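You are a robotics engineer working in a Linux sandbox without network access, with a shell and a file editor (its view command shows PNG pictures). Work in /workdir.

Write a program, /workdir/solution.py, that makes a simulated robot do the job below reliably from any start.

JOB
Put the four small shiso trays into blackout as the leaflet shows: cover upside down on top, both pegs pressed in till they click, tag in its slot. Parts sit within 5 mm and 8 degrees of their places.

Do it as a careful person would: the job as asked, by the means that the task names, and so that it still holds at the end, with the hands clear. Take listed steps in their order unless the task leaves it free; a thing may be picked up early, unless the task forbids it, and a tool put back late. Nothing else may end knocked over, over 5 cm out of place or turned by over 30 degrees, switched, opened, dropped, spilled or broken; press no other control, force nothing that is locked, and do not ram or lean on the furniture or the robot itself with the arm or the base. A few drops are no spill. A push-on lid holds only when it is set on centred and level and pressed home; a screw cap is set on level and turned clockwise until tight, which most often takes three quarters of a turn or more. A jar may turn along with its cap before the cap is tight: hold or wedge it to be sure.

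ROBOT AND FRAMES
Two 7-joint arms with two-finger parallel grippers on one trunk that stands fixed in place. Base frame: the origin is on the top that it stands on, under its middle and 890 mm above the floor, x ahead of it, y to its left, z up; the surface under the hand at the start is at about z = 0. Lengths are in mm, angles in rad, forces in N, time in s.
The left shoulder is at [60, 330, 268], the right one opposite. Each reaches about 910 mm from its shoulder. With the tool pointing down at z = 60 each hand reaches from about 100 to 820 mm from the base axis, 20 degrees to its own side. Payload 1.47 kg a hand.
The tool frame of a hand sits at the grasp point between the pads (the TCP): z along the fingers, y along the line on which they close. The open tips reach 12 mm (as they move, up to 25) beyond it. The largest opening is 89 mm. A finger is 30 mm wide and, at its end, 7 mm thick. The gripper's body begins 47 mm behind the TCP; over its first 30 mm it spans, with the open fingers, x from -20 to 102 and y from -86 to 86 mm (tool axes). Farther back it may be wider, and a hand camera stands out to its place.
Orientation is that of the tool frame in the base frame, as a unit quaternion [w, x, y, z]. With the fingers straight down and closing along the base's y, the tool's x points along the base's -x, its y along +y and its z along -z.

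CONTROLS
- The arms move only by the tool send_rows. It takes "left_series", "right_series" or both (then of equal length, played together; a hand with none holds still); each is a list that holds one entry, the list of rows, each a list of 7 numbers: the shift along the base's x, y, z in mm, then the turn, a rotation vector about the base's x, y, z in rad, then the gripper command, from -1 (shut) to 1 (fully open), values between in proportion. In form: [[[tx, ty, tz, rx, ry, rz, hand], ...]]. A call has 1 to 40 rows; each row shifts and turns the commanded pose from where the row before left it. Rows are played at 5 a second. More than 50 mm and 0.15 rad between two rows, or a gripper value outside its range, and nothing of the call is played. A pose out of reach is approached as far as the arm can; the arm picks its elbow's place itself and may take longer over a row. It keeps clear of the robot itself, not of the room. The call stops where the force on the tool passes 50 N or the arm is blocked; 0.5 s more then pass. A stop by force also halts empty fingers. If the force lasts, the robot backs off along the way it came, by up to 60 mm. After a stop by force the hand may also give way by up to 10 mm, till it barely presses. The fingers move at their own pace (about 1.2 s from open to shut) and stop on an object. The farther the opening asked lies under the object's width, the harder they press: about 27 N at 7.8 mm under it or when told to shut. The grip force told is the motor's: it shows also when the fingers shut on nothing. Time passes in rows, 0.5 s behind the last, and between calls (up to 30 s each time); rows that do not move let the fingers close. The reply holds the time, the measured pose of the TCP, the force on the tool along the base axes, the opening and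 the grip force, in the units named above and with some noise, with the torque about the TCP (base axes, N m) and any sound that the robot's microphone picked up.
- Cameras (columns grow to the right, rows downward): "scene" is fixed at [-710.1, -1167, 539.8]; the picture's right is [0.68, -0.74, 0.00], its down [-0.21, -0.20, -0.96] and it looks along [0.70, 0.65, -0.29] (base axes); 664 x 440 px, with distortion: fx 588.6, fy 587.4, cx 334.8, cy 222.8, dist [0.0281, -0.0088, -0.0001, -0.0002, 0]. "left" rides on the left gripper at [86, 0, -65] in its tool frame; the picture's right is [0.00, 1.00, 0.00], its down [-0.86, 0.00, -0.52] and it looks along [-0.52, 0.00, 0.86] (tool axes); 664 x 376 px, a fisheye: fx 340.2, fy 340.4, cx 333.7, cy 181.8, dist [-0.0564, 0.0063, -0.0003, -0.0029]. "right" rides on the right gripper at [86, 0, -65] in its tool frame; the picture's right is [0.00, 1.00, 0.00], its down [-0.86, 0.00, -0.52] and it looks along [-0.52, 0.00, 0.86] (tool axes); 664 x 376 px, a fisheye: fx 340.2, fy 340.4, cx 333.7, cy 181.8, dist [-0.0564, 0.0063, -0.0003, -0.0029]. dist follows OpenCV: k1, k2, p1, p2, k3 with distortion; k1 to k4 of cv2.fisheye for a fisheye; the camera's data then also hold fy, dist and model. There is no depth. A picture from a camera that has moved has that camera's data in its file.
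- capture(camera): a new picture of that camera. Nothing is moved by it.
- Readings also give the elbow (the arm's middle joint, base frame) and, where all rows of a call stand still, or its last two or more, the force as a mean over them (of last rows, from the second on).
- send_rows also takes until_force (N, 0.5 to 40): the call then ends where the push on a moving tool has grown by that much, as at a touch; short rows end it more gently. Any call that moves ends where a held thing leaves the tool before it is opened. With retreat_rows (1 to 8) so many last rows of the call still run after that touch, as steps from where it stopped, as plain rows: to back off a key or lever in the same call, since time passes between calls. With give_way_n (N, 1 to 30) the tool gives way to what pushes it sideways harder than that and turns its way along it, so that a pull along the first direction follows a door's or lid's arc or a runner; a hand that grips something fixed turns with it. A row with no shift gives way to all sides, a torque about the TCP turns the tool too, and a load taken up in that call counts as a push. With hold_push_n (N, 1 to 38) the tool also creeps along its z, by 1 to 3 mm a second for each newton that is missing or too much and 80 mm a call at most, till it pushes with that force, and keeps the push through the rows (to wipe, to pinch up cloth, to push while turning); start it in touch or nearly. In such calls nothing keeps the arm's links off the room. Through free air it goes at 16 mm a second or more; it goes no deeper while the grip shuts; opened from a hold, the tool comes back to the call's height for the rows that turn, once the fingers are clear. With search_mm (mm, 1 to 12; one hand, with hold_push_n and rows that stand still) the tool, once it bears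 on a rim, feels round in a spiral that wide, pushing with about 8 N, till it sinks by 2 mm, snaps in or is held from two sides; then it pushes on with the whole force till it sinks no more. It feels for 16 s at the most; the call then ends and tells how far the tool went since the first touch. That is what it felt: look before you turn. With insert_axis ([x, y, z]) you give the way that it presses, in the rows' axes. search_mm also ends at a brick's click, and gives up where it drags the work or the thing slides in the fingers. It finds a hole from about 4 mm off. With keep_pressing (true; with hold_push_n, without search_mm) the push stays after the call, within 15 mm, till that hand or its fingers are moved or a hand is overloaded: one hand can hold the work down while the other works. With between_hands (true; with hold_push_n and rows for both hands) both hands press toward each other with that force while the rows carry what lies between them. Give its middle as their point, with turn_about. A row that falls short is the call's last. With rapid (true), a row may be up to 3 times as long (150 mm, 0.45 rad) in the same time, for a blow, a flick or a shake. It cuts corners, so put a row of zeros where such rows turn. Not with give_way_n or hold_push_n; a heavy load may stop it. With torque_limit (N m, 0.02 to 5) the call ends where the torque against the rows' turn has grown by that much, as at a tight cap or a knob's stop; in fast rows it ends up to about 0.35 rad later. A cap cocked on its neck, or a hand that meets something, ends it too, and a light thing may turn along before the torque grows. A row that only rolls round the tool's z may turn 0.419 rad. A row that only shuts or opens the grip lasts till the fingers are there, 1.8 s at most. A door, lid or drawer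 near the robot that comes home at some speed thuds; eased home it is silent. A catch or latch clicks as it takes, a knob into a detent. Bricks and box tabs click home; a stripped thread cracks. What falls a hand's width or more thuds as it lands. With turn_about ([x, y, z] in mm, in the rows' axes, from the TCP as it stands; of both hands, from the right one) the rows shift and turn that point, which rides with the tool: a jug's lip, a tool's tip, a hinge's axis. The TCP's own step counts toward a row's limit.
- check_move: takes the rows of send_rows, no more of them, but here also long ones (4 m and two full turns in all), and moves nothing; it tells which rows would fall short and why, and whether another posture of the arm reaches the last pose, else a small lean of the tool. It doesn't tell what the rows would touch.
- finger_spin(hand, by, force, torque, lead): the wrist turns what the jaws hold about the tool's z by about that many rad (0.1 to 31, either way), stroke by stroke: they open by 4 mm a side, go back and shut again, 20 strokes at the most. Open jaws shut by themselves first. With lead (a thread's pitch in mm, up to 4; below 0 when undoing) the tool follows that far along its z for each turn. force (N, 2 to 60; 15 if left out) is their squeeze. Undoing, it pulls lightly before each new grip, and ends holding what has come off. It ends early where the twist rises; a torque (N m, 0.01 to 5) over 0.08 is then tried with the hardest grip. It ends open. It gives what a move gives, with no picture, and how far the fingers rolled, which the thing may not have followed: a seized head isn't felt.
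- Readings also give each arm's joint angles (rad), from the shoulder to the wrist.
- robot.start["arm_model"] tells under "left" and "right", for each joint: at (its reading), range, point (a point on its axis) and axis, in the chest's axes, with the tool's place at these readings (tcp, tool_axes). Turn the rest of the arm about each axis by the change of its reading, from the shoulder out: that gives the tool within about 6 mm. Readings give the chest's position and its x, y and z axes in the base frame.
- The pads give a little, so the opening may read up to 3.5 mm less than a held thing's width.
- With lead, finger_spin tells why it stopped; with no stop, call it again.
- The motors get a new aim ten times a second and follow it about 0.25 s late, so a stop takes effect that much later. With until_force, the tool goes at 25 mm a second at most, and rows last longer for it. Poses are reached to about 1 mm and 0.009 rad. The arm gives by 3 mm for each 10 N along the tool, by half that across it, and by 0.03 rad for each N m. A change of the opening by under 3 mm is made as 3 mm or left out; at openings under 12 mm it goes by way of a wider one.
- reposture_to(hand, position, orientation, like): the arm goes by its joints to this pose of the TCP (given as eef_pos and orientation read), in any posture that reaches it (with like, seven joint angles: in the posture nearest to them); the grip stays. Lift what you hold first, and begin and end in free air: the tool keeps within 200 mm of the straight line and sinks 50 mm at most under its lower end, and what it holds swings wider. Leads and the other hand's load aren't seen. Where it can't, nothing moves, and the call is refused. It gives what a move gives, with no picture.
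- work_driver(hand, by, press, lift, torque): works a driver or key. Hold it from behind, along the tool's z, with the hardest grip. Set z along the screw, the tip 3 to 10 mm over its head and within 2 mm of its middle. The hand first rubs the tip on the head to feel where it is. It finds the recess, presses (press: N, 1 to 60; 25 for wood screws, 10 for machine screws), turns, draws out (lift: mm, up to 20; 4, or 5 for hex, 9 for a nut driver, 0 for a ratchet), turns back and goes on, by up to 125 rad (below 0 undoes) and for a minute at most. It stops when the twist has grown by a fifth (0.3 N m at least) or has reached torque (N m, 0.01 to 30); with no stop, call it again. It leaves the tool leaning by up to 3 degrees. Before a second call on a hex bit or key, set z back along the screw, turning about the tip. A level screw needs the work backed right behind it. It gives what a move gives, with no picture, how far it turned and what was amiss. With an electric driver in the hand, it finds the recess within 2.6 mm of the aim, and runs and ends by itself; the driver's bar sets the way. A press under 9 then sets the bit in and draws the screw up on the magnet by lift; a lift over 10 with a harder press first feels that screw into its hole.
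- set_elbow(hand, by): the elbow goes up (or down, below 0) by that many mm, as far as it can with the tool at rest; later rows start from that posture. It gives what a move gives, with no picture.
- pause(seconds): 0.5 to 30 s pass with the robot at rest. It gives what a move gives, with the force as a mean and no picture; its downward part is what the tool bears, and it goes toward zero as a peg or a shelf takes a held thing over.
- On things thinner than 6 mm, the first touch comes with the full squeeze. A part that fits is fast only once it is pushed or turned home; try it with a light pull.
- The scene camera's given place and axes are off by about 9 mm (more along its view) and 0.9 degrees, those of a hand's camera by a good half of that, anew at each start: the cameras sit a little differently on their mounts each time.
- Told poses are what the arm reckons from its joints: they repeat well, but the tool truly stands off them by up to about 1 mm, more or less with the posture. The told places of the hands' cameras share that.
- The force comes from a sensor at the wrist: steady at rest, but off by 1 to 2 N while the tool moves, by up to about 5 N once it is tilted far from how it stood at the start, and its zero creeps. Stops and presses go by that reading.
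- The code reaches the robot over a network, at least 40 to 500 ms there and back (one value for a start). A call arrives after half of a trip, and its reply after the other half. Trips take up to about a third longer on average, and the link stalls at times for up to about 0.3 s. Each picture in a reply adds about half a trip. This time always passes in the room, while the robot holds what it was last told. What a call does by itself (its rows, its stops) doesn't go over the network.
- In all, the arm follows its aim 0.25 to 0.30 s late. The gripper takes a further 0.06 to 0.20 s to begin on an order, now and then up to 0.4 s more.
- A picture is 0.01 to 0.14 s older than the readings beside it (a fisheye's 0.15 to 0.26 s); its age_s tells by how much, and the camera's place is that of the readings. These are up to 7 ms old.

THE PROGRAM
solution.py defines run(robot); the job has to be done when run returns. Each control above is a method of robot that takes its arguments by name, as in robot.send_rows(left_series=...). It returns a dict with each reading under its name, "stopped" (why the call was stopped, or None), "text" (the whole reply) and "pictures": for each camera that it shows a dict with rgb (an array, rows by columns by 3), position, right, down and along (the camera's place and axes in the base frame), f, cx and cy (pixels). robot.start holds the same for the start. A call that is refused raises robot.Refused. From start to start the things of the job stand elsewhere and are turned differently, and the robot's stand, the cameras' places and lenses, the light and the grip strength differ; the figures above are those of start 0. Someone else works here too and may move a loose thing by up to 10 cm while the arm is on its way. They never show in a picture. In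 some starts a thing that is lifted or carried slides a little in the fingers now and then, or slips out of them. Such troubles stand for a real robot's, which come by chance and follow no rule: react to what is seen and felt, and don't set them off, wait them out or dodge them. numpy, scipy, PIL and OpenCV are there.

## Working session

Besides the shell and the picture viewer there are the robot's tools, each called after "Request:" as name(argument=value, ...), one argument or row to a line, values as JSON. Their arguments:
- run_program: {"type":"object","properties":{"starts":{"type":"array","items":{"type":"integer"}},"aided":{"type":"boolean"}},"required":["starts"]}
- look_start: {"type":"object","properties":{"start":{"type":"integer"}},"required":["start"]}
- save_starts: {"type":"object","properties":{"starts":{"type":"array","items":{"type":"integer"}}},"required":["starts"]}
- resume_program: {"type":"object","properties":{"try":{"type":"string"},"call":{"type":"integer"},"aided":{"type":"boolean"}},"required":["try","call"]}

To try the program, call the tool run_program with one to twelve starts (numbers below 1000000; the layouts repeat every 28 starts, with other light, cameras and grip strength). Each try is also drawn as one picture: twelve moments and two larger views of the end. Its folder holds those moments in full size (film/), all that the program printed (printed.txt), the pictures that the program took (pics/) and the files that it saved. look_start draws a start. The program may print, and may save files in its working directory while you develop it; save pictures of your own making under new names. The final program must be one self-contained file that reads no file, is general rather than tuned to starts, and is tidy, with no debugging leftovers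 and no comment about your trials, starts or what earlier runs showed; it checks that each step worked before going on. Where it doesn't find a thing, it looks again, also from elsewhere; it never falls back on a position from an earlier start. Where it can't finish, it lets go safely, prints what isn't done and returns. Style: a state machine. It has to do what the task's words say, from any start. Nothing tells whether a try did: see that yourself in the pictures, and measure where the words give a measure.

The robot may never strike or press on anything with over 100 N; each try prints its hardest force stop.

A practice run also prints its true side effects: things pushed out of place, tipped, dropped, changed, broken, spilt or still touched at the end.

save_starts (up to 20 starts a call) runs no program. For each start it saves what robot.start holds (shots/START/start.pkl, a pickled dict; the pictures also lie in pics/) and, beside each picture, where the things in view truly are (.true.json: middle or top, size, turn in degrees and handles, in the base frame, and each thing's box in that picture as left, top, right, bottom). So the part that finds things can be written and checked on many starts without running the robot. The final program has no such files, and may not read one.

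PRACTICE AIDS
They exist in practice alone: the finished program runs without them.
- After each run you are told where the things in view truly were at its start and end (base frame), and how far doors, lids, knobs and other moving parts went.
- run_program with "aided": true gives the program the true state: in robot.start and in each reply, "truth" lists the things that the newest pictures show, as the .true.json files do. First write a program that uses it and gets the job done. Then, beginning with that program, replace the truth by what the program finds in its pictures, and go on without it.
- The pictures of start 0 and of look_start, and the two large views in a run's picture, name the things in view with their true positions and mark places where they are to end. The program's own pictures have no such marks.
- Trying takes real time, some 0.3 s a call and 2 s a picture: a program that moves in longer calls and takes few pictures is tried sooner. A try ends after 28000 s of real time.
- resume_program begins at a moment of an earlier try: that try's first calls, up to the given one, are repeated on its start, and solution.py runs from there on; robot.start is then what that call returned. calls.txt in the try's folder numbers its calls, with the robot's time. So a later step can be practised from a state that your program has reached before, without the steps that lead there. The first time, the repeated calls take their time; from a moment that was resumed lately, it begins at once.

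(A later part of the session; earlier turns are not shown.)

```bash
cd /workdir && cat src/c_parts.py src/f_plans.py
```

```text
# ---------------------------------------------------------------- the parts
# Watering tray ("tray") and cover: origin in the middle of the rim plane, z out of the open side,
# ears along y; the tray's slot lies toward +x. Small tray ("pot"): origin under its middle.
# Peg: origin under the head, z toward the head's top. Tag: origin at the stem's end, x across the plate.

BOARD_TOP = 8.0
TRAY_DEPTH, EAR_END, EAR_WIDTH, EAR_THICK, HOLE, SLOT = 40.0, 147.0, 25.5, 6.0, 134.0, 131.0
SEATS = {"orange": (1, -1), "blue": (1, 1), "purple": (-1, -1), "pink": (-1, 1)}
SEAT_OFFSET, SEAT_DEPTH = 54.8, 34.0
PEGS = ("peg 1", "peg 2")
PIVOT = vec(0, HOLE, -EAR_THICK / 2)
KNOB_WIDTH, HEAD_WIDTH, HEAD_LENGTH, SHANK_LENGTH, STEM_LENGTH, TAG_THICK = 18.0, 18.0, 18.0, 18.0, 22.5, 3.0
TURNED_OVER = (np.zeros(3), np.diag([-1.0, 1.0, -1.0]))

COVER_SPHERES = np.array([(x, y, -20, 22) for x in np.linspace(-98, 98, 6) for y in np.linspace(-98, 98, 6)]
                         + [(0, HOLE, -3, 13), (0, -HOLE, -3, 13)])
POT_SPHERES = np.array([(x, y, 20, 20) for x in (-35, 0, 35) for y in (-35, 0, 35)], float)
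PEG_SPHERES = np.array([(0, 0, -12, 6.0)])
TAG_SPHERES = np.array([(0, 0, 5, 5), (0, -14, 36, 10), (0, 14, 36, 10)], float)


def placed(spheres, pose):
    return np.column_stack([spheres[:, :3] @ pose[1].T + pose[0], spheres[:, 3]])


def spun(pose, angle):
    """The pose turned about its own z."""
    return pose[0], pose[1] @ turn(Z * angle)


def fingers_at(tip, along, closing, width):
    """The tool pose that has the finger tips at a point when they are `width` apart."""
    return tip - along * tip_length(width), tool_axes(along, closing)


def ear_grasp(angle, sign, reach=8.0, offset=6.0):
    """Across the round ear at +y; set off the middle of the pads, it lets the cover turn from 35 to -90 degrees.

    At 0 the fingers point along the ear; at positive angles the wrist is on the open side."""
    along, across = -Y * np.cos(angle) - Z * np.sin(angle), Z * np.cos(angle) - Y * np.sin(angle)
    return fingers_at(PIVOT + along * reach + across * offset, along, X * sign, EAR_WIDTH)


def knob_grasp(tilt, sign):
    along = -Z * np.cos(tilt) - X * np.sin(tilt)
    return fingers_at(Z * 56 + along * (8 - 10 * np.sin(tilt)), along, Y * sign, KNOB_WIDTH)


def corner_grasp(corner, tilt, closing, width):
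    """Fingers that lean by `tilt` toward +x, with the lower corner of their ends at a point."""
    along, across = -Z * np.cos(tilt) - X * np.sin(tilt), X * np.cos(tilt) - Z * np.sin(tilt)
    return fingers_at(corner - across * 15, along, closing, width)


def standing_peg_grasp(tilt, sign):
    return corner_grasp(vec(np.interp(tilt / DEG, [0, 45], [15, 5]), 0, 2.5), tilt, Y * sign, HEAD_WIDTH)


def lying_peg_grasp(tilt, sign):
    """Across the head of a peg whose x points up, with the fingers clear of the top under it."""
    return corner_grasp(vec(30 * np.cos(tilt) - 7.2, 0, np.interp(tilt / DEG, [32, 45], [10.5, 13]) - 30 * np.sin(tilt)), tilt, Y * sign, HEAD_WIDTH)


def peg_outline(angle):
    """How far a lying peg reaches either way along a level line at `angle` to its cross direction."""
    reach = np.array([(y, z) for y in (-9, 9) for z in (0, HEAD_LENGTH)] + [(0, -SHANK_LENGTH)]) @ vec(np.cos(angle), np.sin(angle))
    return reach.min(), reach.max()


def peg_pinch(angle, offset, tilt, sign):
    """Fingers that close on a lying peg along such a line, set off sideways from the middle of its head."""
    closing, side = Y * np.cos(angle) + Z * np.sin(angle), Z * np.cos(angle) - Y * np.sin(angle)
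    ground = closing * np.mean(peg_outline(angle)) + side * 9 * side[2] - X * 9, np.column_stack([-side, closing, X])
    return compose(ground, corner_grasp(vec(15 - tilt / DEG / 3 + offset, 0, 2), tilt, Y * sign, HEAD_WIDTH))


def peg_press(tilt, sign):
    """Shut fingers on the head's top."""
    return corner_grasp(vec(0 if tilt else 15, 0, HEAD_LENGTH), tilt, Y * sign, 0)


def tag_grasp(tilt, sign):
    """On the upper half of the plate, which stands clear of the cover's skirt."""
    corner = vec(np.interp(tilt / DEG, [0, 20, 62], [15, 10, -5]), 0, 37.5)
    return compose(level([0, 0, 0], 90 * DEG), corner_grasp(corner, tilt, Y * sign, 3))


def raised(pivot, facing, angle):
    """The cover held at `pivot`, turned by `angle` from open side up; half way its open side looks toward `facing`."""
    ear = -facing * np.cos(angle) + Z * np.sin(angle)
    normal = facing * np.sin(angle) + Z * np.cos(angle)
    axes = np.column_stack([np.cross(ear, normal), ear, normal])
    return pivot - axes @ PIVOT, axes


def stands(pose):
    return pose[1][2, 2] > 0.85


def kind(name):
    return "pot" if name in SEATS else name.split()[0]


LEAFLET_LEAN = turn(Y * 20 * DEG)
SHELL = [Box((0, 0, -6), (240, 240, 12), 3), Box((0, 0, -14), (215, 215, 28), 6), Box((0, 0, -20), (209, 209, 40), 6)]
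EARS = Box((0, 0, -3), (25, 292, 6))
BOARD = Box((0, 0, -4), (320, 920, 8))
SHELVES = [Box((620, y, 500), (500, 700, 1400)) for y in (-900, 900)]
BULK = {"unseen": [Box((450, 0, 130), (600, 2200, 300)), *[box.placed(level([320, 0, 0], 0)) for box in SHELVES]],
        "board": [BOARD, Box((-138, 285, 10), (24, 100, 22)), Box((-138, 400, 13), (20, 32, 26)), *SHELVES],
        "leaflet": [Box(LEAFLET_LEAN @ vec(55, 0, 145), (120, 440, 300), 0, LEAFLET_LEAN)],
        "bottle": [Box((0, 0, 100), (104, 104, 280), 40)],
        "tray": SHELL, "cover": SHELL,
        "pot": [Box((0, 0, 22), (107, 107, 44), 8), Box((0, 0, 50), (18, 18, 26), 4)],
        "peg": [Box((0, 0, 9), (18, 18, 18), 5), Box((0, 0, -9), (8, 8, 18), 3)],
        "tag": [Box((0, 0, 36), (4, 46, 28))]}


class Scene(dict):
    """The pose of each thing as last seen, and where the parts belong."""

    def floor(self, point, margin=0.0):
        """Height of the top under a point."""
        inside = np.abs((point - self["board"][0]) @ self["board"][1])[:2] < vec(160, 460) + margin
        return BOARD_TOP if inside.all() else 0.0

    def seat(self, colour):
        return compose(self["tray"], level([*vec(*SEATS[colour]) * SEAT_OFFSET, -SEAT_DEPTH], 0))

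    def lid(self):
        return compose(self["tray"], TURNED_OVER)

    def hole(self, end):
        """The pose of a peg that is home; its x points away from the tray."""
        return compose(self["tray"], level([0, end * HOLE, EAR_THICK], end * 90 * DEG))

    def rack(self, end):
        """The pose of a peg in one of the two holes of the board's peg rack."""
        return compose(self["board"], level([-138, 285 + 30 * end, 21], 0))

    def slot(self):
        return compose(self["tray"], level([SLOT, 0, -STEM_LENGTH], 0))

    def offset(self, name, place):
        """Where a part is in the frame of a place, and by how much it is tilted and turned against it."""
        position, axes = compose(inverse(place), self[name])
        return position, np.arccos(np.clip(axes[2, 2], -1, 1)), bearing(axes[:, 0])

    def seated(self, colour):
        position, tilt, twist = self.offset(colour, self.seat(colour))
        return np.abs(position).max() < 3.5 and tilt < 4 * DEG and abs(wrap(twist, 90 * DEG)) < 5 * DEG

    def cover_hole(self, end):
        """The top of the hole in that ear of the laid cover which is nearer to the tray's."""
        holes = [self["cover"][0] + self["cover"][1] @ vec(0, y, -EAR_THICK) for y in (HOLE, -HOLE)]
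        return min(holes, key=lambda hole: np.linalg.norm(hole - self.hole(end)[0]))

    def covered(self, slack):
        """Whether the cover lies upside down on the tray, with its holes within `slack` of the tray's."""
        position, tilt, _ = self.offset("cover", self.lid())
        return tilt < 6 * DEG and abs(position[2]) < 9 and all(np.linalg.norm((self.cover_hole(e) - self.hole(e)[0])[:2]) < slack for e in (1, -1))

    def peg_in(self, place):
        """The peg that stands in a hole, if there is one."""
        for name in PEGS:
            position, tilt, _ = self.offset(name, place)
            if np.linalg.norm(position[:2]) < 6 and position[2] < 11 and tilt < 20 * DEG:
                return name
        return None

    def tagged(self):
        position, tilt, twist = self.offset("tag", self.slot())
        return np.abs(position).max() < 4 and tilt < 8 * DEG and abs(wrap(twist, np.pi)) < 8 * DEG

    def obstacles(self, *without):
        """Boxes for all things but the named ones; "ears" names the ears of tray and cover."""
        ears = [] if "ears" in without else [EARS]
        return [box.placed(self[name]) for name in self if name not in without
                for box in BULK[kind(name)] + (ears if name in ("tray", "cover") else [])]


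# ---------------------------------------------------------------- planning the steps
# The choice of each option is a function that gives its path for the scene as last seen.

OPENINGS = {"pot": 44, "cover": 40, "peg": 26, "tag": 14}
LOADS = {"pot": POT_SPHERES, "cover": COVER_SPHERES, "peg": PEG_SPHERES, "tag": TAG_SPHERES}
READY, CARRY_HEIGHT, PEG_PROUD = 65.0, 100.0, 8.0
# Pinched by an ear, the cover turns in the fingers under its weight; friction holds it between two angles.
DROOP, HANGING = 64 * DEG, 97 * DEG
# Pinched deep by upright fingers, it sags by this much and locks.
SAG = 20 * DEG
COVER_HANG, TRIP_OVERLAP = EAR_END + HOLE, 5.0
RAISED, TRIPPED = 6, 11
EASY_PEG = 3.3


def option(path_of, penalty, *arguments):
    def choice():
        return path_of(*arguments)
    choice.arguments = arguments
    return choice, choice(), penalty


def visit(tool):
    """Tool poses: ready, at work, withdrawn."""
    return [shifted(tool, Z * READY), tool, shifted(tool, Z * READY)]


def pick_and_place(start, goal, grasp, lift, detour=0.0):
    """Tool poses: ready, grasp, lifted, on the way, over the goal, at the goal, withdrawn."""
    first, last = compose(start, grasp), compose(goal, grasp)
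    up, over = (shifted(tool, Z * max(lift - part[0][2], 45)) for tool, part in ((first, start), (last, goal)))
    return [shifted(first, Z * READY), first, up, shifted(between(up, over, 0.5), X * detour), over, last, shifted(last, Z * READY)]


def raising(cover, tilt, lean):
    """Stations (cover, grasp angle) on which its +y ear is lifted round the other one till it hangs.

    The fingers start `tilt` off upright, leaning away from the cover, and end leaning by `lean` toward its open side."""
    up = cover[1][2, 2] > 0
    foot = cover[0] + cover[1] @ (vec(0, -158, -TRAY_DEPTH) if up else vec(0, -EAR_END, 0))
    chord = cover[0] + cover[1] @ PIVOT - foot
    out, slope = unit(chord * [1, 1, 0]), np.arcsin(unit(chord)[2])
    sense, droop = (1, DROOP) if up else (-1, np.pi - HANGING)
    stations = [(cover, sense * (90 * DEG - tilt))]
    for fraction, rise in ((0.35, 0), (0.7, 0), (1, 0), (1, 1)):
        angle = slope + (droop - slope) * fraction
        pivot = foot + (out * np.cos(angle) + Z * np.sin(angle)) * np.interp(fraction, [0, 1], [np.linalg.norm(chord), COVER_HANG + 12])
        pivot[2] = max(foot[2], BOARD_TOP) + COVER_HANG + 25 if rise else pivot[2]
        stations.append((raised(pivot, -out * sense, angle if up else np.pi - angle), sense * (90 * DEG - tilt - angle)))
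    return stations + [(raised(pivot, -out * sense, HANGING), hanging_grasp(lean))]


def hanging_grasp(lean):
    return lean + 90 * DEG - HANGING


def laying(tray, lean, end, tilt, skew):
    """Stations on which the hanging cover trips over the end of one ear of the tray and comes down toward `end`.

    With `skew` it comes down turned about that ear's hole."""
    facing = turn(Z * skew) @ tray[1][:, 1] * end
    trip, stations = tray[0] - tray[1][:, 1] * end * HOLE - facing * (EAR_END - HOLE), []
    for angle, back in zip(vec(83, 83, 68, 52, 36, 22, 10, abs(skew) / DEG / 8) * DEG, (22, 0, 0, 0, 0, 0, 0, 0)):
        length = COVER_HANG - np.interp(angle / DEG, [20, 60], [0, TRIP_OVERLAP])
        pivot = trip + (facing * np.cos(angle) + Z * np.sin(angle)) * length + (Z * np.cos(angle) - facing * np.sin(angle)) * EAR_THICK / 2
        grasp = np.interp(angle / DEG, [0, 83], [tilt - 90 * DEG, hanging_grasp(lean)])
        stations.append((raised(pivot - facing * back, facing, np.pi - angle), grasp))
    return stations


def swing_between(a, b, long_way):
    swing = wrap(bearing(b[1][:, 2]) - bearing(a[1][:, 2]))
    return swing - 2 * np.pi * np.sign(swing) * long_way


def carrying(first, last, long_way, bends, height):
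    """Stations between two hanging ones, with the cover's lower end at `height`.

    `bends` has two rows (x, y, turn) by which the way leaves the straight one."""
    (a, angle), (b, _) = first, last
    swing = swing_between(a, b, long_way)
    return [((vec(*(a[0] + (b[0] - a[0]) * f)[:2] + bend[:2], height + EAR_END), turn(Z * (swing * f + bend[2])) @ a[1]), angle)
            for f, bend in zip((0, 1 / 3, 2 / 3, 1), np.pad(bends, ((1, 1), (0, 0))))]


def ear_path(stations, sign):
    poses = [compose(pose, ear_grasp(angle, sign)) for pose, angle in stations]
    return [shifted(poses[0], Z * READY), *poses, shifted(poses[-1], Z * READY)]


def room_for(spheres, obstacles):
    return min((box.distance(spheres[:, :3]) - spheres[:, 3]).min() for box in obstacles)


def cheapest(plans, count=6):
    return list(itertools.islice(plans, count))


def cost_of(pair):
    return pair[0].cost + pair[1].cost + 0.1 * np.abs(pair[0].exit - pair[1].entry).max()


class Planner:
    """Finds clear paths for each step, cheapest first."""

    def __init__(self, link, scene):
        self.link, self.scene = link, scene
        self.arms = list(link.arms.values())

    def either_arm(self, options, obstacles, opening, guesses=8):
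        return sorted((p for arm in self.arms for p in arm.plans(options, obstacles, opening, guesses=guesses)), key=lambda p: p.cost)

    def transfers(self, options, obstacles, opening, load_of):
        """The best ways to carry a part along paths from `pick_and_place`."""
        return cheapest(p for p in self.either_arm(options, obstacles, opening) if p.carries(load_of(p), 2, 4, obstacles))

    def view(self, arms, target, distance, azimuths, slants):
        """Ways to have a hand's camera look at a point, so far off the vertical; the azimuth is the side on which it rides."""
        def path(azimuth, slant):
            axes = turn(Z * azimuth) @ turn(Y * (slant - CAMERA_SLANT)) @ np.diag([1.0, -1.0, -1.0])
            return [(target - axes @ (CAMERA_PLACE + distance * CAMERA_AIM), axes)]

        options = [option(path, k / 2, azimuth * DEG, slant * DEG) for azimuth in azimuths for k, slant in enumerate(slants)]
        return sorted((p for arm in arms for p in arm.plans(options, self.scene.obstacles(), FULL_OPENING, guesses=16)), key=lambda p: p.cost)

    def pot(self, colour):
        scene = self.scene

        def path(azimuth, tilt, sign, quarter, detour):
            grasp = compose(level([0, 0, 0], azimuth), knob_grasp(tilt, sign))
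            return pick_and_place(scene[colour], spun(scene.seat(colour), quarter), grasp, CARRY_HEIGHT, detour)

        def load_of(plan):
            return placed(POT_SPHERES, compose(inverse(plan.path[1]), scene[colour]))

        twist = yaw_of(scene[colour]) - yaw_of(scene["tray"])
        quarters = [q for q in np.arange(4) * 90 * DEG if abs(wrap(q - twist)) < 130 * DEG]
        for tilts, detours in (([0], [0, -80]), ([0, 25 * DEG], [0, 110]), ([0, 25 * DEG, 40 * DEG], [-150, 0, 200])):
            options = [option(path, tilt + abs(detour) / 400 + 0.2 * abs(wrap(quarter - twist)), azimuth, tilt, sign, quarter, detour)
                       for azimuth in np.arange(0, 360, 30) * DEG for tilt in tilts for sign in ((1, -1) if tilt else (1,))
                       for quarter in quarters for detour in detours]
            plans = self.transfers(options, scene.obstacles(colour), OPENINGS["pot"], load_of)
            if plans and (plans[0].cost < 1.6 or len(tilts) > 1):
                break
        return plans

    def lay_downs(self):
        """Each (arm, sign, lean, end, tilt, skew) with which the hanging cover can be laid on the tray."""
        obstacles, found = self.scene.obstacles("ears", "cover"), []
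        for skews in ([0], [-5 * DEG, 5 * DEG], [-10 * DEG, 10 * DEG]):
            for arm, sign, lean in itertools.product(self.arms, (1, -1), vec(-20, 5, 30) * DEG):
                options = [(way, ear_path(laying(self.scene["tray"], lean, *way), sign)[1:], 0)
                           for way in itertools.product((1, -1), (0, 25 * DEG), skews)]
                load = placed(COVER_SPHERES, inverse(ear_grasp(hanging_grasp(lean), sign)))
                ways = {p.choice for p in arm.plans(options, obstacles, OPENINGS["cover"], guesses=20) if p.carries(load, 0, 1, [])}
                found += [(arm, sign, lean, *way) for way in sorted(ways)]
            if found:
                break
        return found

    def raisings(self, covers, arm, sign, lean):
        """Plans to raise the cover from any of these poses; their choice is (index, half turn, tilt)."""
        tilts = vec(55, 65) * DEG if covers[0][1][2, 2] > 0 else vec(0, 25) * DEG
        options = [((k, half, tilt), ear_path(raising(spun(cover, half), tilt, lean), sign)[:-1], tilt - tilts[0])
                   for k, cover in enumerate(covers) for half in (0, np.pi) for tilt in tilts]
        return arm.plans(options, self.scene.obstacles("ears", "cover"), OPENINGS["cover"], guesses=20 if len(covers) == 1 else 4)

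    def cover(self, lay_downs, rounds=8):
        """Ways to raise the cover by an ear till it hangs, carry it over and lay it down the other way up."""
        scene, rng = self.scene, self.link.rng
        obstacles, hindrances = scene.obstacles("ears", "cover"), scene.obstacles("cover") + ROBOT_STAND

        def stations(lean, half, tilt, end, last_tilt, skew, long_way, bends, height):
            rise, fall = raising(spun(scene["cover"], half), tilt, lean), laying(scene["tray"], lean, end, last_tilt, skew)
            return rise + carrying(rise[-1], fall[0], long_way, bends, height) + fall

        def path(sign, *way):
            return ear_path(stations(*way), sign)

        def free(poses):
            swept = [placed(COVER_SPHERES, between(a, b, f)) for a, b in zip(poses, poses[1:]) for f in np.linspace(0, 1, 5)]
            return room_for(np.vstack(swept), hindrances) > 0

        def clear_of_arms(plan):
            sign, lean = plan.choice.arguments[:2]
            return plan.carries(placed(COVER_SPHERES, inverse(ear_grasp(hanging_grasp(lean), sign))), RAISED, TRIPPED, [])

        ends = []
        for grip, falls in itertools.groupby(lay_downs, lambda way: way[:3]):
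            rises = sorted({p.choice[1:] for p in self.raisings([scene["cover"]], *grip)})
            ends += [(*grip, *rise, *fall[3:]) for fall in falls for rise in rises]
        plans = []
        for attempt in range(rounds if ends else 0):
            bends = (rng.normal(0, 1, (2, 3)) * vec(70, 50, 0.4) + vec(30, 0, 0)) * (attempt % 4 > 0)
            options = {arm: [] for arm in self.arms}
            for (arm, sign, *way), long_way in itertools.product(ends, (False, True)):
                for height in (40, 100):
                    poses = [pose for pose, _ in stations(*way, long_way, bends, height)[RAISED - 1:TRIPPED]]
                    swing = abs(swing_between(poses[0], poses[-1], long_way))
                    if swing < 4.8 and free(poses[:-1]):
                        length = sum(np.linalg.norm(a[0] - b[0]) for a, b in zip(poses, poses[1:]))
                        options[arm].append(option(path, swing / 5 + length / 800 + (way[2] + way[4] - 1) * 1.2, sign, *way, long_way, bends, height))
                        break
            for arm in self.arms:
                plans += cheapest(filter(clear_of_arms, arm.plans(options[arm], obstacles, OPENINGS["cover"])), 2)
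            if plans and min(p.cost for p in plans) < 2.8 + 0.15 * attempt:
                break
        return sorted(plans, key=lambda p: p.cost)

    def free_spots(self, name, xs, yaws, room):
        """Poses on the board with room to spare for a part that lies as it does now."""
        scene, part = self.scene, self.scene[name]
        height = BOARD_TOP + (TRAY_DEPTH if name == "cover" else HEAD_WIDTH / 2)
        axes = np.eye(3) if name == "cover" else np.column_stack([Z, -Y, X])
        spots = [compose(scene["board"], (vec(x, y, height - BOARD_TOP), turn(Z * yaw) @ axes))
                 for x in xs for y in np.arange(-420, 421, 60) for yaw in yaws]
        others = scene.obstacles(name, "board") + [box.placed(scene["board"]) for box in BULK["board"] if box is not BOARD]
        return [spot for spot in spots if room_for(placed(LOADS[kind(name)], spot), others) > room
                and np.linalg.norm(spot[0] - part[0]) + 100 * np.linalg.norm(rotvec(spot[1] @ part[1].T)) > 25]

    def cover_shift(self, lay_downs):
        """Ways to carry the cover, open side up, to a place from which it can be laid on the tray."""
        scene, now = self.scene, self.scene["cover"]
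        spots = self.free_spots("cover", (-20, 30), np.arange(0, 180, 22.5) * DEG, 12)
        ease = {}
        for grip in {way[:3] for way in lay_downs} if spots else ():
            for p in self.raisings(spots, *grip):
                ease[p.choice[0]] = min(p.cost, ease.get(p.choice[0], np.inf))

        def path(k, half, goal_half, sign, lift):
            grasp = ear_grasp(90 * DEG, sign, 11, -3.5)
            return pick_and_place(spun(scene["cover"], half), spun(spots[k], goal_half), grasp, lift)

        def load_of(plan):
            held = inverse(ear_grasp(90 * DEG, plan.choice.arguments[3], 11, -3.5))
            sagging = compose(held, (PIVOT - turn(X * SAG) @ PIVOT, turn(X * SAG)))
            return np.vstack([placed(COVER_SPHERES, held), placed(COVER_SPHERES, sagging)])

        best = sorted(ease, key=lambda k: ease[k] + np.linalg.norm(spots[k][0] - now[0]) / 500)
        for k in best[:14]:
            options = [option(path, abs(wrap(yaw_of(now) + half - yaw_of(spots[k]) - goal_half)) / 3 + lift / 200, k, half, goal_half, sign, lift)
                       for half in (0, np.pi) for goal_half in (0, np.pi) for sign in (1, -1) for lift in (170, 235)]
            plans = self.transfers(options, scene.obstacles("ears", "cover"), OPENINGS["cover"], load_of)
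            if plans and Planner(self.link, Scene(scene, cover=spots[k])).cover(lay_downs, 4):
                return plans
        return []

    def fetch_and_set(self, name, goal, grasps, pick_turns, place_turns, opening):
        """Pairs of plans that take a small part and set it at `goal()`; the arm may change its posture in between.

        `grasps` are pairs (grasp, penalty); the turns are pairs (angle about the part's z, penalty)."""
        def fetch(k, angle):
            return visit(compose(spun(self.scene[name], angle), grasps[k][0]))

        def deliver(k, angle):
            return visit(compose(spun(goal(), angle), grasps[k][0]))

        obstacles, pairs = self.scene.obstacles(name, "ears"), []
        for arm in self.arms:
            options = [option(fetch, cost + grasps[k][1], k, angle) for k in range(len(grasps)) for angle, cost in pick_turns]
            picks = arm.plans(options, obstacles, opening)
            for k in {p.choice.arguments[0] for p in picks}:
                places = arm.plans([option(deliver, cost, k, angle) for angle, cost in place_turns], obstacles, opening)
                pairs += itertools.product(cheapest((p for p in picks if p.choice.arguments[0] == k), 3), cheapest(places, 3))
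        return sorted(pairs, key=cost_of)

    def peg(self, name, goal):
        """Ways to stand a peg in the hole where it would have the pose `goal()`."""
        if stands(self.scene[name]):
            grasps = [(standing_peg_grasp(tilt * DEG, sign), tilt / 30) for tilt in (0, 22, 45) for sign in (1, -1)]
            pick_turns = [(angle * DEG, 0) for angle in range(0, 360, 30)]
        else:
            grasps, pick_turns = [(lying_peg_grasp(tilt * DEG, sign), 0) for tilt in (32, 45) for sign in (1, -1)], [(0, 0)]
        place_turns = [(angle * DEG, abs(angle) / 80) for angle in range(-120, 121, 20)]
        return self.fetch_and_set(name, lambda: shifted(goal(), Z * PEG_PROUD), grasps, pick_turns, place_turns, OPENINGS["peg"])

    def peg_shift(self, name, goal):
        """Ways to move a lying peg to a place from which it can be stood at `goal()`."""
        spots = self.free_spots(name, (-50, 30), np.arange(0, 360, 90) * DEG, 70)
        spots.sort(key=lambda spot: np.linalg.norm(spot[0] - goal()[0]) + np.linalg.norm(spot[0] - self.scene[name][0]) / 2)
        onward = ((spot, Planner(self.link, Scene(self.scene, **{name: spot})).peg(name, goal)) for spot in spots[:32])
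        for spot in cheapest((spot for spot, pairs in onward if pairs and cost_of(pairs[0]) < EASY_PEG - 0.3), 1):
            pairs = []
            for tilt, angle in itertools.product(vec(0, 25, 45) * DEG, vec(0, 90, 20, -20, 75, 105, 40, -40) * DEG):
                offsets = (0, -6, 6, -11, 11) if tilt == 0 else (0, -3, 3)
                grasps = [(peg_pinch(angle + half, offset, tilt, sign), abs(offset) / 25 + abs(np.sin(2 * angle)))
                          for offset in offsets for sign in (1, -1) for half in ((0, np.pi) if tilt else (0,))]
                pairs += self.fetch_and_set(name, lambda: spot, grasps, [(0, 0)], [(0, 0)], np.ptp(peg_outline(angle)) + 8)
                if pairs and min(map(cost_of, pairs)) < 3.2:
                    break
            return sorted(pairs, key=cost_of)
        return []

    def press(self, name, end):
        """Ways to press on the head of a peg that stands in its hole."""
        def path(azimuth, tilt, sign):
            return visit(compose(spun(self.scene.hole(end), azimuth), peg_press(tilt, sign)))

        options = [option(path, tilt / 15, azimuth * DEG, tilt * DEG, sign)
                   for azimuth in range(-120, 121, 30) for tilt in (0, 20, 40) for sign in (1, -1)]
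        return cheapest(self.either_arm(options, self.scene.obstacles(name), 0))

    def tag(self):
        grasps = [(tag_grasp(tilt * DEG, sign), tilt / 40) for tilt in (0, 20, 35, 50) for sign in (1, -1)]
        turns = [(0, 0), (np.pi, 0)]
        return self.fetch_and_set("tag", self.scene.slot, grasps, turns, turns, OPENINGS["tag"])
```

```bash
cd /workdir && cat src/g_job.py
```

```text
# ---------------------------------------------------------------- the job

MOST_TRIES, MOST_TROUBLES = 9, 30
DRAG_REACH, DRAG_DEPTH = 60.0, 5.0
ROUND_HOPS = [Z * 0] + [heading(angle * DEG) * r for r, step in ((2.3, 60), (4.4, 40)) for angle in range(0, 360, step)]
SLOT_HOPS = [vec(x, y, 0) for y in (0, 2, -2, 4, -4) for x in (0, 1.3, -1.3, 2.6, -2.6)]
ALL_ROUND, ASLANT = range(0, 360, 45), (50, 40, 25)
# Views of the left hand, mirrored for the right one: x, y, azimuth of the camera.
OVERVIEW = [(330, 580, 180), (350, 420, 90), (330, 180, 180), (350, 0, -90)]


class Job:
    """The state machine: each state does one step, checks it and returns the next state."""

    def __init__(self, robot):
        self.link, self.scene = Link(robot), Scene(unseen=level([0, 0, 0], 0))
        self.planner, self.eyes = Planner(self.link, self.scene), Eyes(self.link, self.scene)
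        self.done, self.tries = set(), collections.Counter()
        self.part = None    # the part that is being worked on
        self.plan = None    # the plan within whose path a hand is
        self.trail = []     # poses and postures that lead back to where the held part was taken

    def run(self):
        state, troubles = self.raise_hands, 0
        while state:
            try:
                state = state()
            except Trouble as trouble:
                print(f"{state.__name__}: {type(trouble).__name__}: {trouble}")
                troubles += 1
                if isinstance(trouble, Lost):
                    self.part = str(trouble)
                if isinstance(trouble, Slipped):
                    self.trail = []
                if state == self.give_up:
                    return
                state = self.give_up if troubles > MOST_TROUBLES else self.choose if isinstance(trouble, Moved) else self.recover

    # ------------------------------------------------------------ states

    def raise_hands(self):
        for arm in self.planner.arms:
            arm.move(at_height(arm.pose, max(arm.pose[0][2], 360)))
        return self.survey

    def survey(self):
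        """Looks over the whole top with both hands and finds the things on it."""
        pictures = []
        for arm, side in zip(self.planner.arms, (1, -1)):
            for x, y, azimuth in OVERVIEW:
                plans = self.planner.view([arm], vec(x, y * side, 0), 470, [azimuth * side + a for a in (0, 20, -20)], (0, 10))
                if plans:
                    pictures.append(self.eyes.picture(self.enter(plans).arm))
        self.eyes.find(pictures)
        return self.calibrate

    def calibrate(self):
        """Each hand sees the same thing from near by and from several sides, which shows how its camera sits."""
        for arm in self.planner.arms:
            distances = {name: np.linalg.norm((self.scene[name][0] - arm.chain.base)[:2]) for name in ("tray", *SEATS, "cover")}
            name = min(distances, key=lambda name: abs(distances[name] - 350) - 150 * (name == "tray"))
            for azimuth in (0, 120, 240):
                plans = self.planner.view([arm], self.scene[name][0], 240, range(azimuth, azimuth + 80, 25), (12, 25, 0))
                if plans:
                    self.eyes.review(self.eyes.picture(self.enter(plans).arm))
        return self.choose

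    def choose(self):
        """The first step of the leaflet that is not done."""
        scene = self.scene
        unpressed = [name for name in (scene.peg_in(scene.hole(end)) for end in (1, -1)) if name and name not in self.done]
        steps = [(colour, self.seat_pot) for colour in SEATS] + [("pots", self.check_pots), ("cover", self.lay_cover)]
        steps += [(name, self.press_peg) for name in unpressed] + [(name, self.place_peg) for name in PEGS]
        steps += [("tag", self.insert_tag), ("all", self.check_all)]
        for self.part, state in steps:
            if self.part not in self.done:
                self.tries[self.part, state] += 1
                return state if self.tries[self.part, state] <= MOST_TRIES else self.give_up
        return self.finish

    def seat_pot(self):
        colour = self.part
        plan = self.enter(self.planner.pot(colour))
        arm, path = plan.arm, self.take(plan, KNOB_WIDTH)
        self.carry(path[2], step=25)
        self.carry(*path[3:5])
        target = self.aim(plan, 5, "tray")
        self.carry(shifted(target, Z * 13), step=20, within=0.5)
        for hop in ROUND_HOPS[:7]:
            arm.move(shifted(target, hop + Z * 13))
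            arm.feel(shifted(target, hop - Z * 3), 3, step=2)
            if arm.pose[0][2] - target[0][2] < 3.5:
                break
        else:
            raise Trouble(f"the {colour} tray does not sink into its place")
        self.scene[colour] = compose(arm.pose, inverse(self.grasp))
        self.release()
        self.look(arm, "tray", colour)
        return self.judge(self.scene.seated(colour))

    def check_pots(self):
        self.examine("tray", *SEATS)
        self.done -= {colour for colour in SEATS if not self.scene.seated(colour)}
        return self.judge(self.done >= set(SEATS))

    def lay_cover(self):
        if self.scene.covered(DRAG_REACH):
            return self.judge(True)
        lay_downs = self.planner.lay_downs()
        plans = self.planner.cover(lay_downs)
        if not plans and stands(self.scene["cover"]):
            return self.shift_cover
        plan = self.enter(plans)
        arm, path = plan.arm, self.take(plan, EAR_WIDTH)
        self.carry(*path[2:RAISED + 1], step=20, angle=0.08)
        self.carry(*path[RAISED + 1:TRIPPED], step=25, angle=0.1)
        lift = Z * self.gauge_hang(arm, path[TRIPPED])
        self.carry(shifted(path[TRIPPED], lift))
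        self.trail = []
        arm.move(*(shifted(pose, lift) for pose in path[TRIPPED + 1:-2]), between(path[-3], path[-2], 0.75), step=15, angle=0.06)
        arm.feel(shifted(path[-2], -Z * 3), 4, step=2)
        self.scene["cover"] = compose(arm.pose, inverse(ear_grasp(plan.choice.arguments[5] - 90 * DEG, plan.choice.arguments[0])))
        self.release()
        self.examine("tray", "cover", slants=ASLANT)
        self.examine("tray", "cover")
        return self.judge(self.scene.covered(DRAG_REACH))

    def shift_cover(self):
        plan = self.enter(self.planner.cover_shift(self.planner.lay_downs()))
        arm, path = plan.arm, self.take(plan, EAR_WIDTH)
        self.carry(*path[2:5], step=20, angle=0.08)
        self.carry(shifted(path[5], Z * 15), step=15)
        arm.feel(shifted(path[5], -Z * 3), 4, step=2)
        self.scene["cover"] = compose(path[5], inverse(self.grasp))
        self.release()
        self.examine("cover")
        return self.choose

    def place_peg(self):
        """Stands a peg in a free hole of the tray, or else moves one to where that is easier."""
        scene, planner = self.scene, self.planner
        loose = [name for name in PEGS if name not in self.done]
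        ends = [end for end in (1, -1) if not scene.peg_in(scene.hole(end))]
        holes = {end: lambda end=end: scene.hole(end) for end in ends}
        racks = [lambda end=end: scene.rack(end) for end in (1, -1) if not scene.peg_in(scene.rack(end))]
        direct = [(name, end, pairs) for name in loose for end in ends if (pairs := planner.peg(name, holes[end]))]
        direct.sort(key=lambda way: -cost_of(way[2][0]) if stands(scene[way[0]]) else cost_of(way[2][0]))
        if direct and (stands(scene[direct[0][0]]) or cost_of(direct[0][2][0]) < EASY_PEG):
            return self.peg_to_tray(*direct[0])
        for goals, shift in ((holes.values(), True), (racks, False), (racks, True)):
            for self.part, goal in itertools.product(loose, goals):
                pairs = [] if stands(scene[self.part]) else (planner.peg_shift if shift else planner.peg)(self.part, goal)
                if pairs:
                    return self.shift_peg(pairs) if shift else self.peg_to_rack(pairs)
        if direct:
            return self.peg_to_tray(*direct[0])
        raise Unreachable("no way to take a peg")

    def shift_peg(self, pairs):
        place = self.fetch(pairs, pairs[0][0].opening - 8)
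        self.carry(shifted(place.path[1], Z * 12), step=20)
        place.arm.feel(shifted(place.path[1], -Z * 4), 3, step=2)
        self.scene[self.part] = compose(place.path[1], inverse(self.grasp))
        self.release()
        self.look(place.arm, self.part)
        return self.choose

    def peg_to_rack(self, pairs):
        place = self.fetch(pairs, HEAD_WIDTH)
        self.seek(shifted(self.aim(place, 1, "board"), Z * (SHANK_LENGTH - PEG_PROUD)), SHANK_LENGTH - 2, ROUND_HOPS)
        self.release()
        self.look(place.arm, self.part)
        return self.choose

    def peg_to_tray(self, name, end, pairs):
        """Puts the peg's point into the cover's hole, draws that over the tray's hole and lets the peg in."""
        self.part = name
        place = self.fetch(pairs, HEAD_WIDTH)
        rim = shifted(self.aim(place, 1, "tray", "cover"), Z * (SHANK_LENGTH - EAR_THICK - PEG_PROUD))
        if not self.scene.covered(DRAG_REACH):
            self.done.discard("cover")
            raise Trouble("the cover is out of place")
        offset = self.scene.cover_hole(end) - self.scene.hole(end)[0]
        hop = self.seek(shifted(rim, offset + Z * EAR_THICK), DRAG_DEPTH, ROUND_HOPS)
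        rim = shifted(rim, hop / 2)
        place.arm.move(shifted(rim, Z * (1.5 + max(0, offset[2]))), step=5)
        self.seek(rim, 5.5, ROUND_HOPS)
        self.release()
        self.look(place.arm, "tray", "cover", name)
        return self.choose

    def press_peg(self):
        name, scene = self.part, self.scene
        end = 1 if scene.peg_in(scene.hole(1)) == name else -1
        plan = self.enter(self.planner.press(name, end))
        arm, home = plan.arm, plan.path[1]
        arm.move(shifted(home, Z * 18), step=20, within=0.5)
        touched = arm.feel(shifted(home, -Z * 3), 3, step=1.5)
        proud = arm.pose[0][2] - home[0][2]
        if touched and (proud < 2.5 or proud < 11 and arm.press(30)):
            self.done.add(name)
        self.release()
        self.look(arm, "tray", "cover", name)
        return self.choose

    def insert_tag(self):
        place = self.fetch(self.planner.tag(), TAG_THICK)
        home = self.aim(place, 1, "tray")
        self.seek(shifted(home, Z * STEM_LENGTH), STEM_LENGTH + 1, [self.scene["tray"][1] @ hop for hop in SLOT_HOPS])
        if place.arm.pose[0][2] > home[0][2] + 2:
            place.arm.feel(shifted(place.arm.pose, Z * (home[0][2] - 1 - place.arm.pose[0][2])), 8, step=1.5)
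        self.scene["tag"] = self.scene.slot()
        self.release()
        self.look(place.arm, "tray", "tag")
        return self.judge(self.scene.tagged())

    def check_all(self):
        scene = self.scene
        self.examine("tray", "cover", "tag", *PEGS, slants=ASLANT)
        self.done &= {*SEATS, "pots", "cover", *(scene.peg_in(scene.hole(end)) for end in (1, -1)), scene.tagged() and "tag"}
        return self.judge(scene.covered(5) and self.done >= {"tag", *PEGS})

    def recover(self):
        """Puts back what is held, draws the hand away and looks for the part again."""
        self.let_go()
        self.examine(self.part if self.part in self.scene else "tray")
        return self.choose

    def finish(self):
        for arm in self.planner.arms:
            self.park(arm)
        print("The blackout set is complete.")

    def give_up(self):
        print("Not done:", ", ".join(name for name in (*SEATS, "cover", *PEGS, "tag") if name not in self.done) or "the last check")
        self.let_go()

    # ------------------------------------------------------------ moves that the states share

    def judge(self, worked):
        if worked:
            self.done.add(self.part)
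        return self.choose

    def park(self, arm):
        arm.reposture(PARKED, self.scene.obstacles())

    def enter(self, plans):
        """Parks the other arm and brings a hand to the beginning of the first plan that it can get to."""
        for plan in plans[:5]:
            arm = plan.arm
            try:
                if not self.trail:
                    self.plan = None
                    self.park(arm.other)
                    if abs(arm.asked - plan.opening) > 3:
                        arm.grip(plan.opening)
                arm.reposture(plan.entry, self.scene.obstacles(*([self.part] if self.trail else [])))
                arm.move(plan.path[0])
            except Unreachable as reason:
                print(reason)
                continue
            self.plan = plan
            return plan
        raise Unreachable(f"no clear way for {self.part}")

    def look(self, arm, *names):
        self.eyes.look(arm, names, self.part if self.trail else None)
        self.scene.update({colour: self.scene.seat(colour) for colour in SEATS if colour in self.done and colour not in names})

    def examine(self, *names, slants=(0, 13, 25)):
        """Looks at things from above the first of them."""
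        self.look(self.enter(self.planner.view(self.planner.arms, self.scene[names[0]][0], 330, ALL_ROUND, slants)).arm, *names)

    def take(self, plan, width):
        """Looks at the part once more and grips it; returns the path as it then is."""
        arm = plan.arm
        self.look(arm, self.part)
        path = plan.renewed()
        arm.move(path[0], shifted(path[1], Z * 25), within=0.5)
        if arm.feel(path[1], 5, step=5) and arm.miss(path[1]) > 3:
            raise Trouble(f"the fingers met something above {self.part}")
        if abs(arm.grip(0) - width) > 3.5 or arm.opening < 1.2:
            raise Trouble(f"the fingers missed {self.part}")
        self.grasp = compose(inverse(self.scene[self.part]), path[1])
        arm.load = placed(LOADS[kind(self.part)], inverse(self.grasp))
        self.trail = [path[1]]
        return path

    def carry(self, *poses, **pace):
        self.plan.arm.move(*poses, **pace)
        self.trail += poses

    def fetch(self, pairs, width):
        """Takes a small part and brings it over its goal; returns the plan for setting it down."""
        pick = self.enter(list(dict.fromkeys(pick for pick, _ in pairs)))
        self.carry(self.take(pick, width)[2], step=15)
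        self.trail.append(pick.arm.posture)
        place = self.enter([place for first, place in pairs if first is pick])
        self.trail.append(place.path[0])
        return place

    def aim(self, plan, index, *names):
        """Looks at the held part and its goal; returns the pose of that index, corrected for how the part lies in the hand."""
        self.scene[self.part] = compose(plan.arm.pose, inverse(self.grasp))
        self.look(plan.arm, *names, self.part)
        target = compose(compose(plan.choice()[index], inverse(self.grasp)), compose(inverse(self.scene[self.part]), plan.arm.pose))
        if apart(target, plan.path[index]) > 30:
            raise Trouble(f"{self.part} or its goal has moved")
        self.grasp = compose(inverse(self.scene[self.part]), plan.arm.pose)
        return target

    def seek(self, rim, depth, hops):
        """Lets the held part into a hole, `depth` below the pose in which its end is level with the rim.

        Where it bears on the rim it tries beside that; returns the hop that let it in."""
        arm = self.plan.arm
        if arm.pose[0][2] > rim[0][2] + 20:
            self.carry(shifted(rim, Z * 12), step=20)
            if arm.feel(shifted(rim, Z * 2), 3, step=3):
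                rim = at_height(rim, arm.pose[0][2])
        for hop in hops:
            arm.move(shifted(rim, hop + Z * 1.5), within=0.6)
            if not arm.feel(shifted(rim, hop - Z * depth), 5, step=1.5) or arm.pose[0][2] < rim[0][2] - 2.5:
                self.scene[self.part] = compose(arm.pose, inverse(self.grasp))
                return hop
            arm.move(shifted(rim, hop + Z * 1.5))
        raise Trouble(f"{self.part} does not find its hole")

    def gauge_hang(self, arm, trip):
        """Touches the top with the hanging cover's lower ear; tells by how much the hand has to stay above its plan."""
        if not arm.feel(shifted(trip, -Z * 52), 3, step=5):
            raise Trouble("the cover does not reach the top")
        gaps = arm.pose[0][2] - trip[0][2] + (self.scene["tray"][0][2] - TRIP_OVERLAP - vec(BOARD_TOP, 0)) - 1.2
        return float(np.clip(min(gaps, key=abs), -4, 4))

    def release(self):
        arm, self.trail = self.plan.arm, []
        arm.load = NO_LOAD
        arm.grip(self.plan.opening)
        arm.move(shifted(arm.pose, Z * READY), step=25)

    def let_go(self):
        """Takes a held part back the way it came, then opens the hand and lifts it."""
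        if not self.plan:
            return
        arm = self.plan.arm
        while self.trail:
            station = self.trail.pop()
            if not self.trail:
                arm.feel(station, 4, step=5)
                self.scene[self.part] = compose(arm.pose, inverse(self.grasp))
            elif isinstance(station, np.ndarray):
                arm.reposture(station, self.scene.obstacles(self.part))
            else:
                arm.move(station, step=25, angle=0.1)
        self.release()
        self.plan = None


def run(robot):
    Job(robot).run()
```

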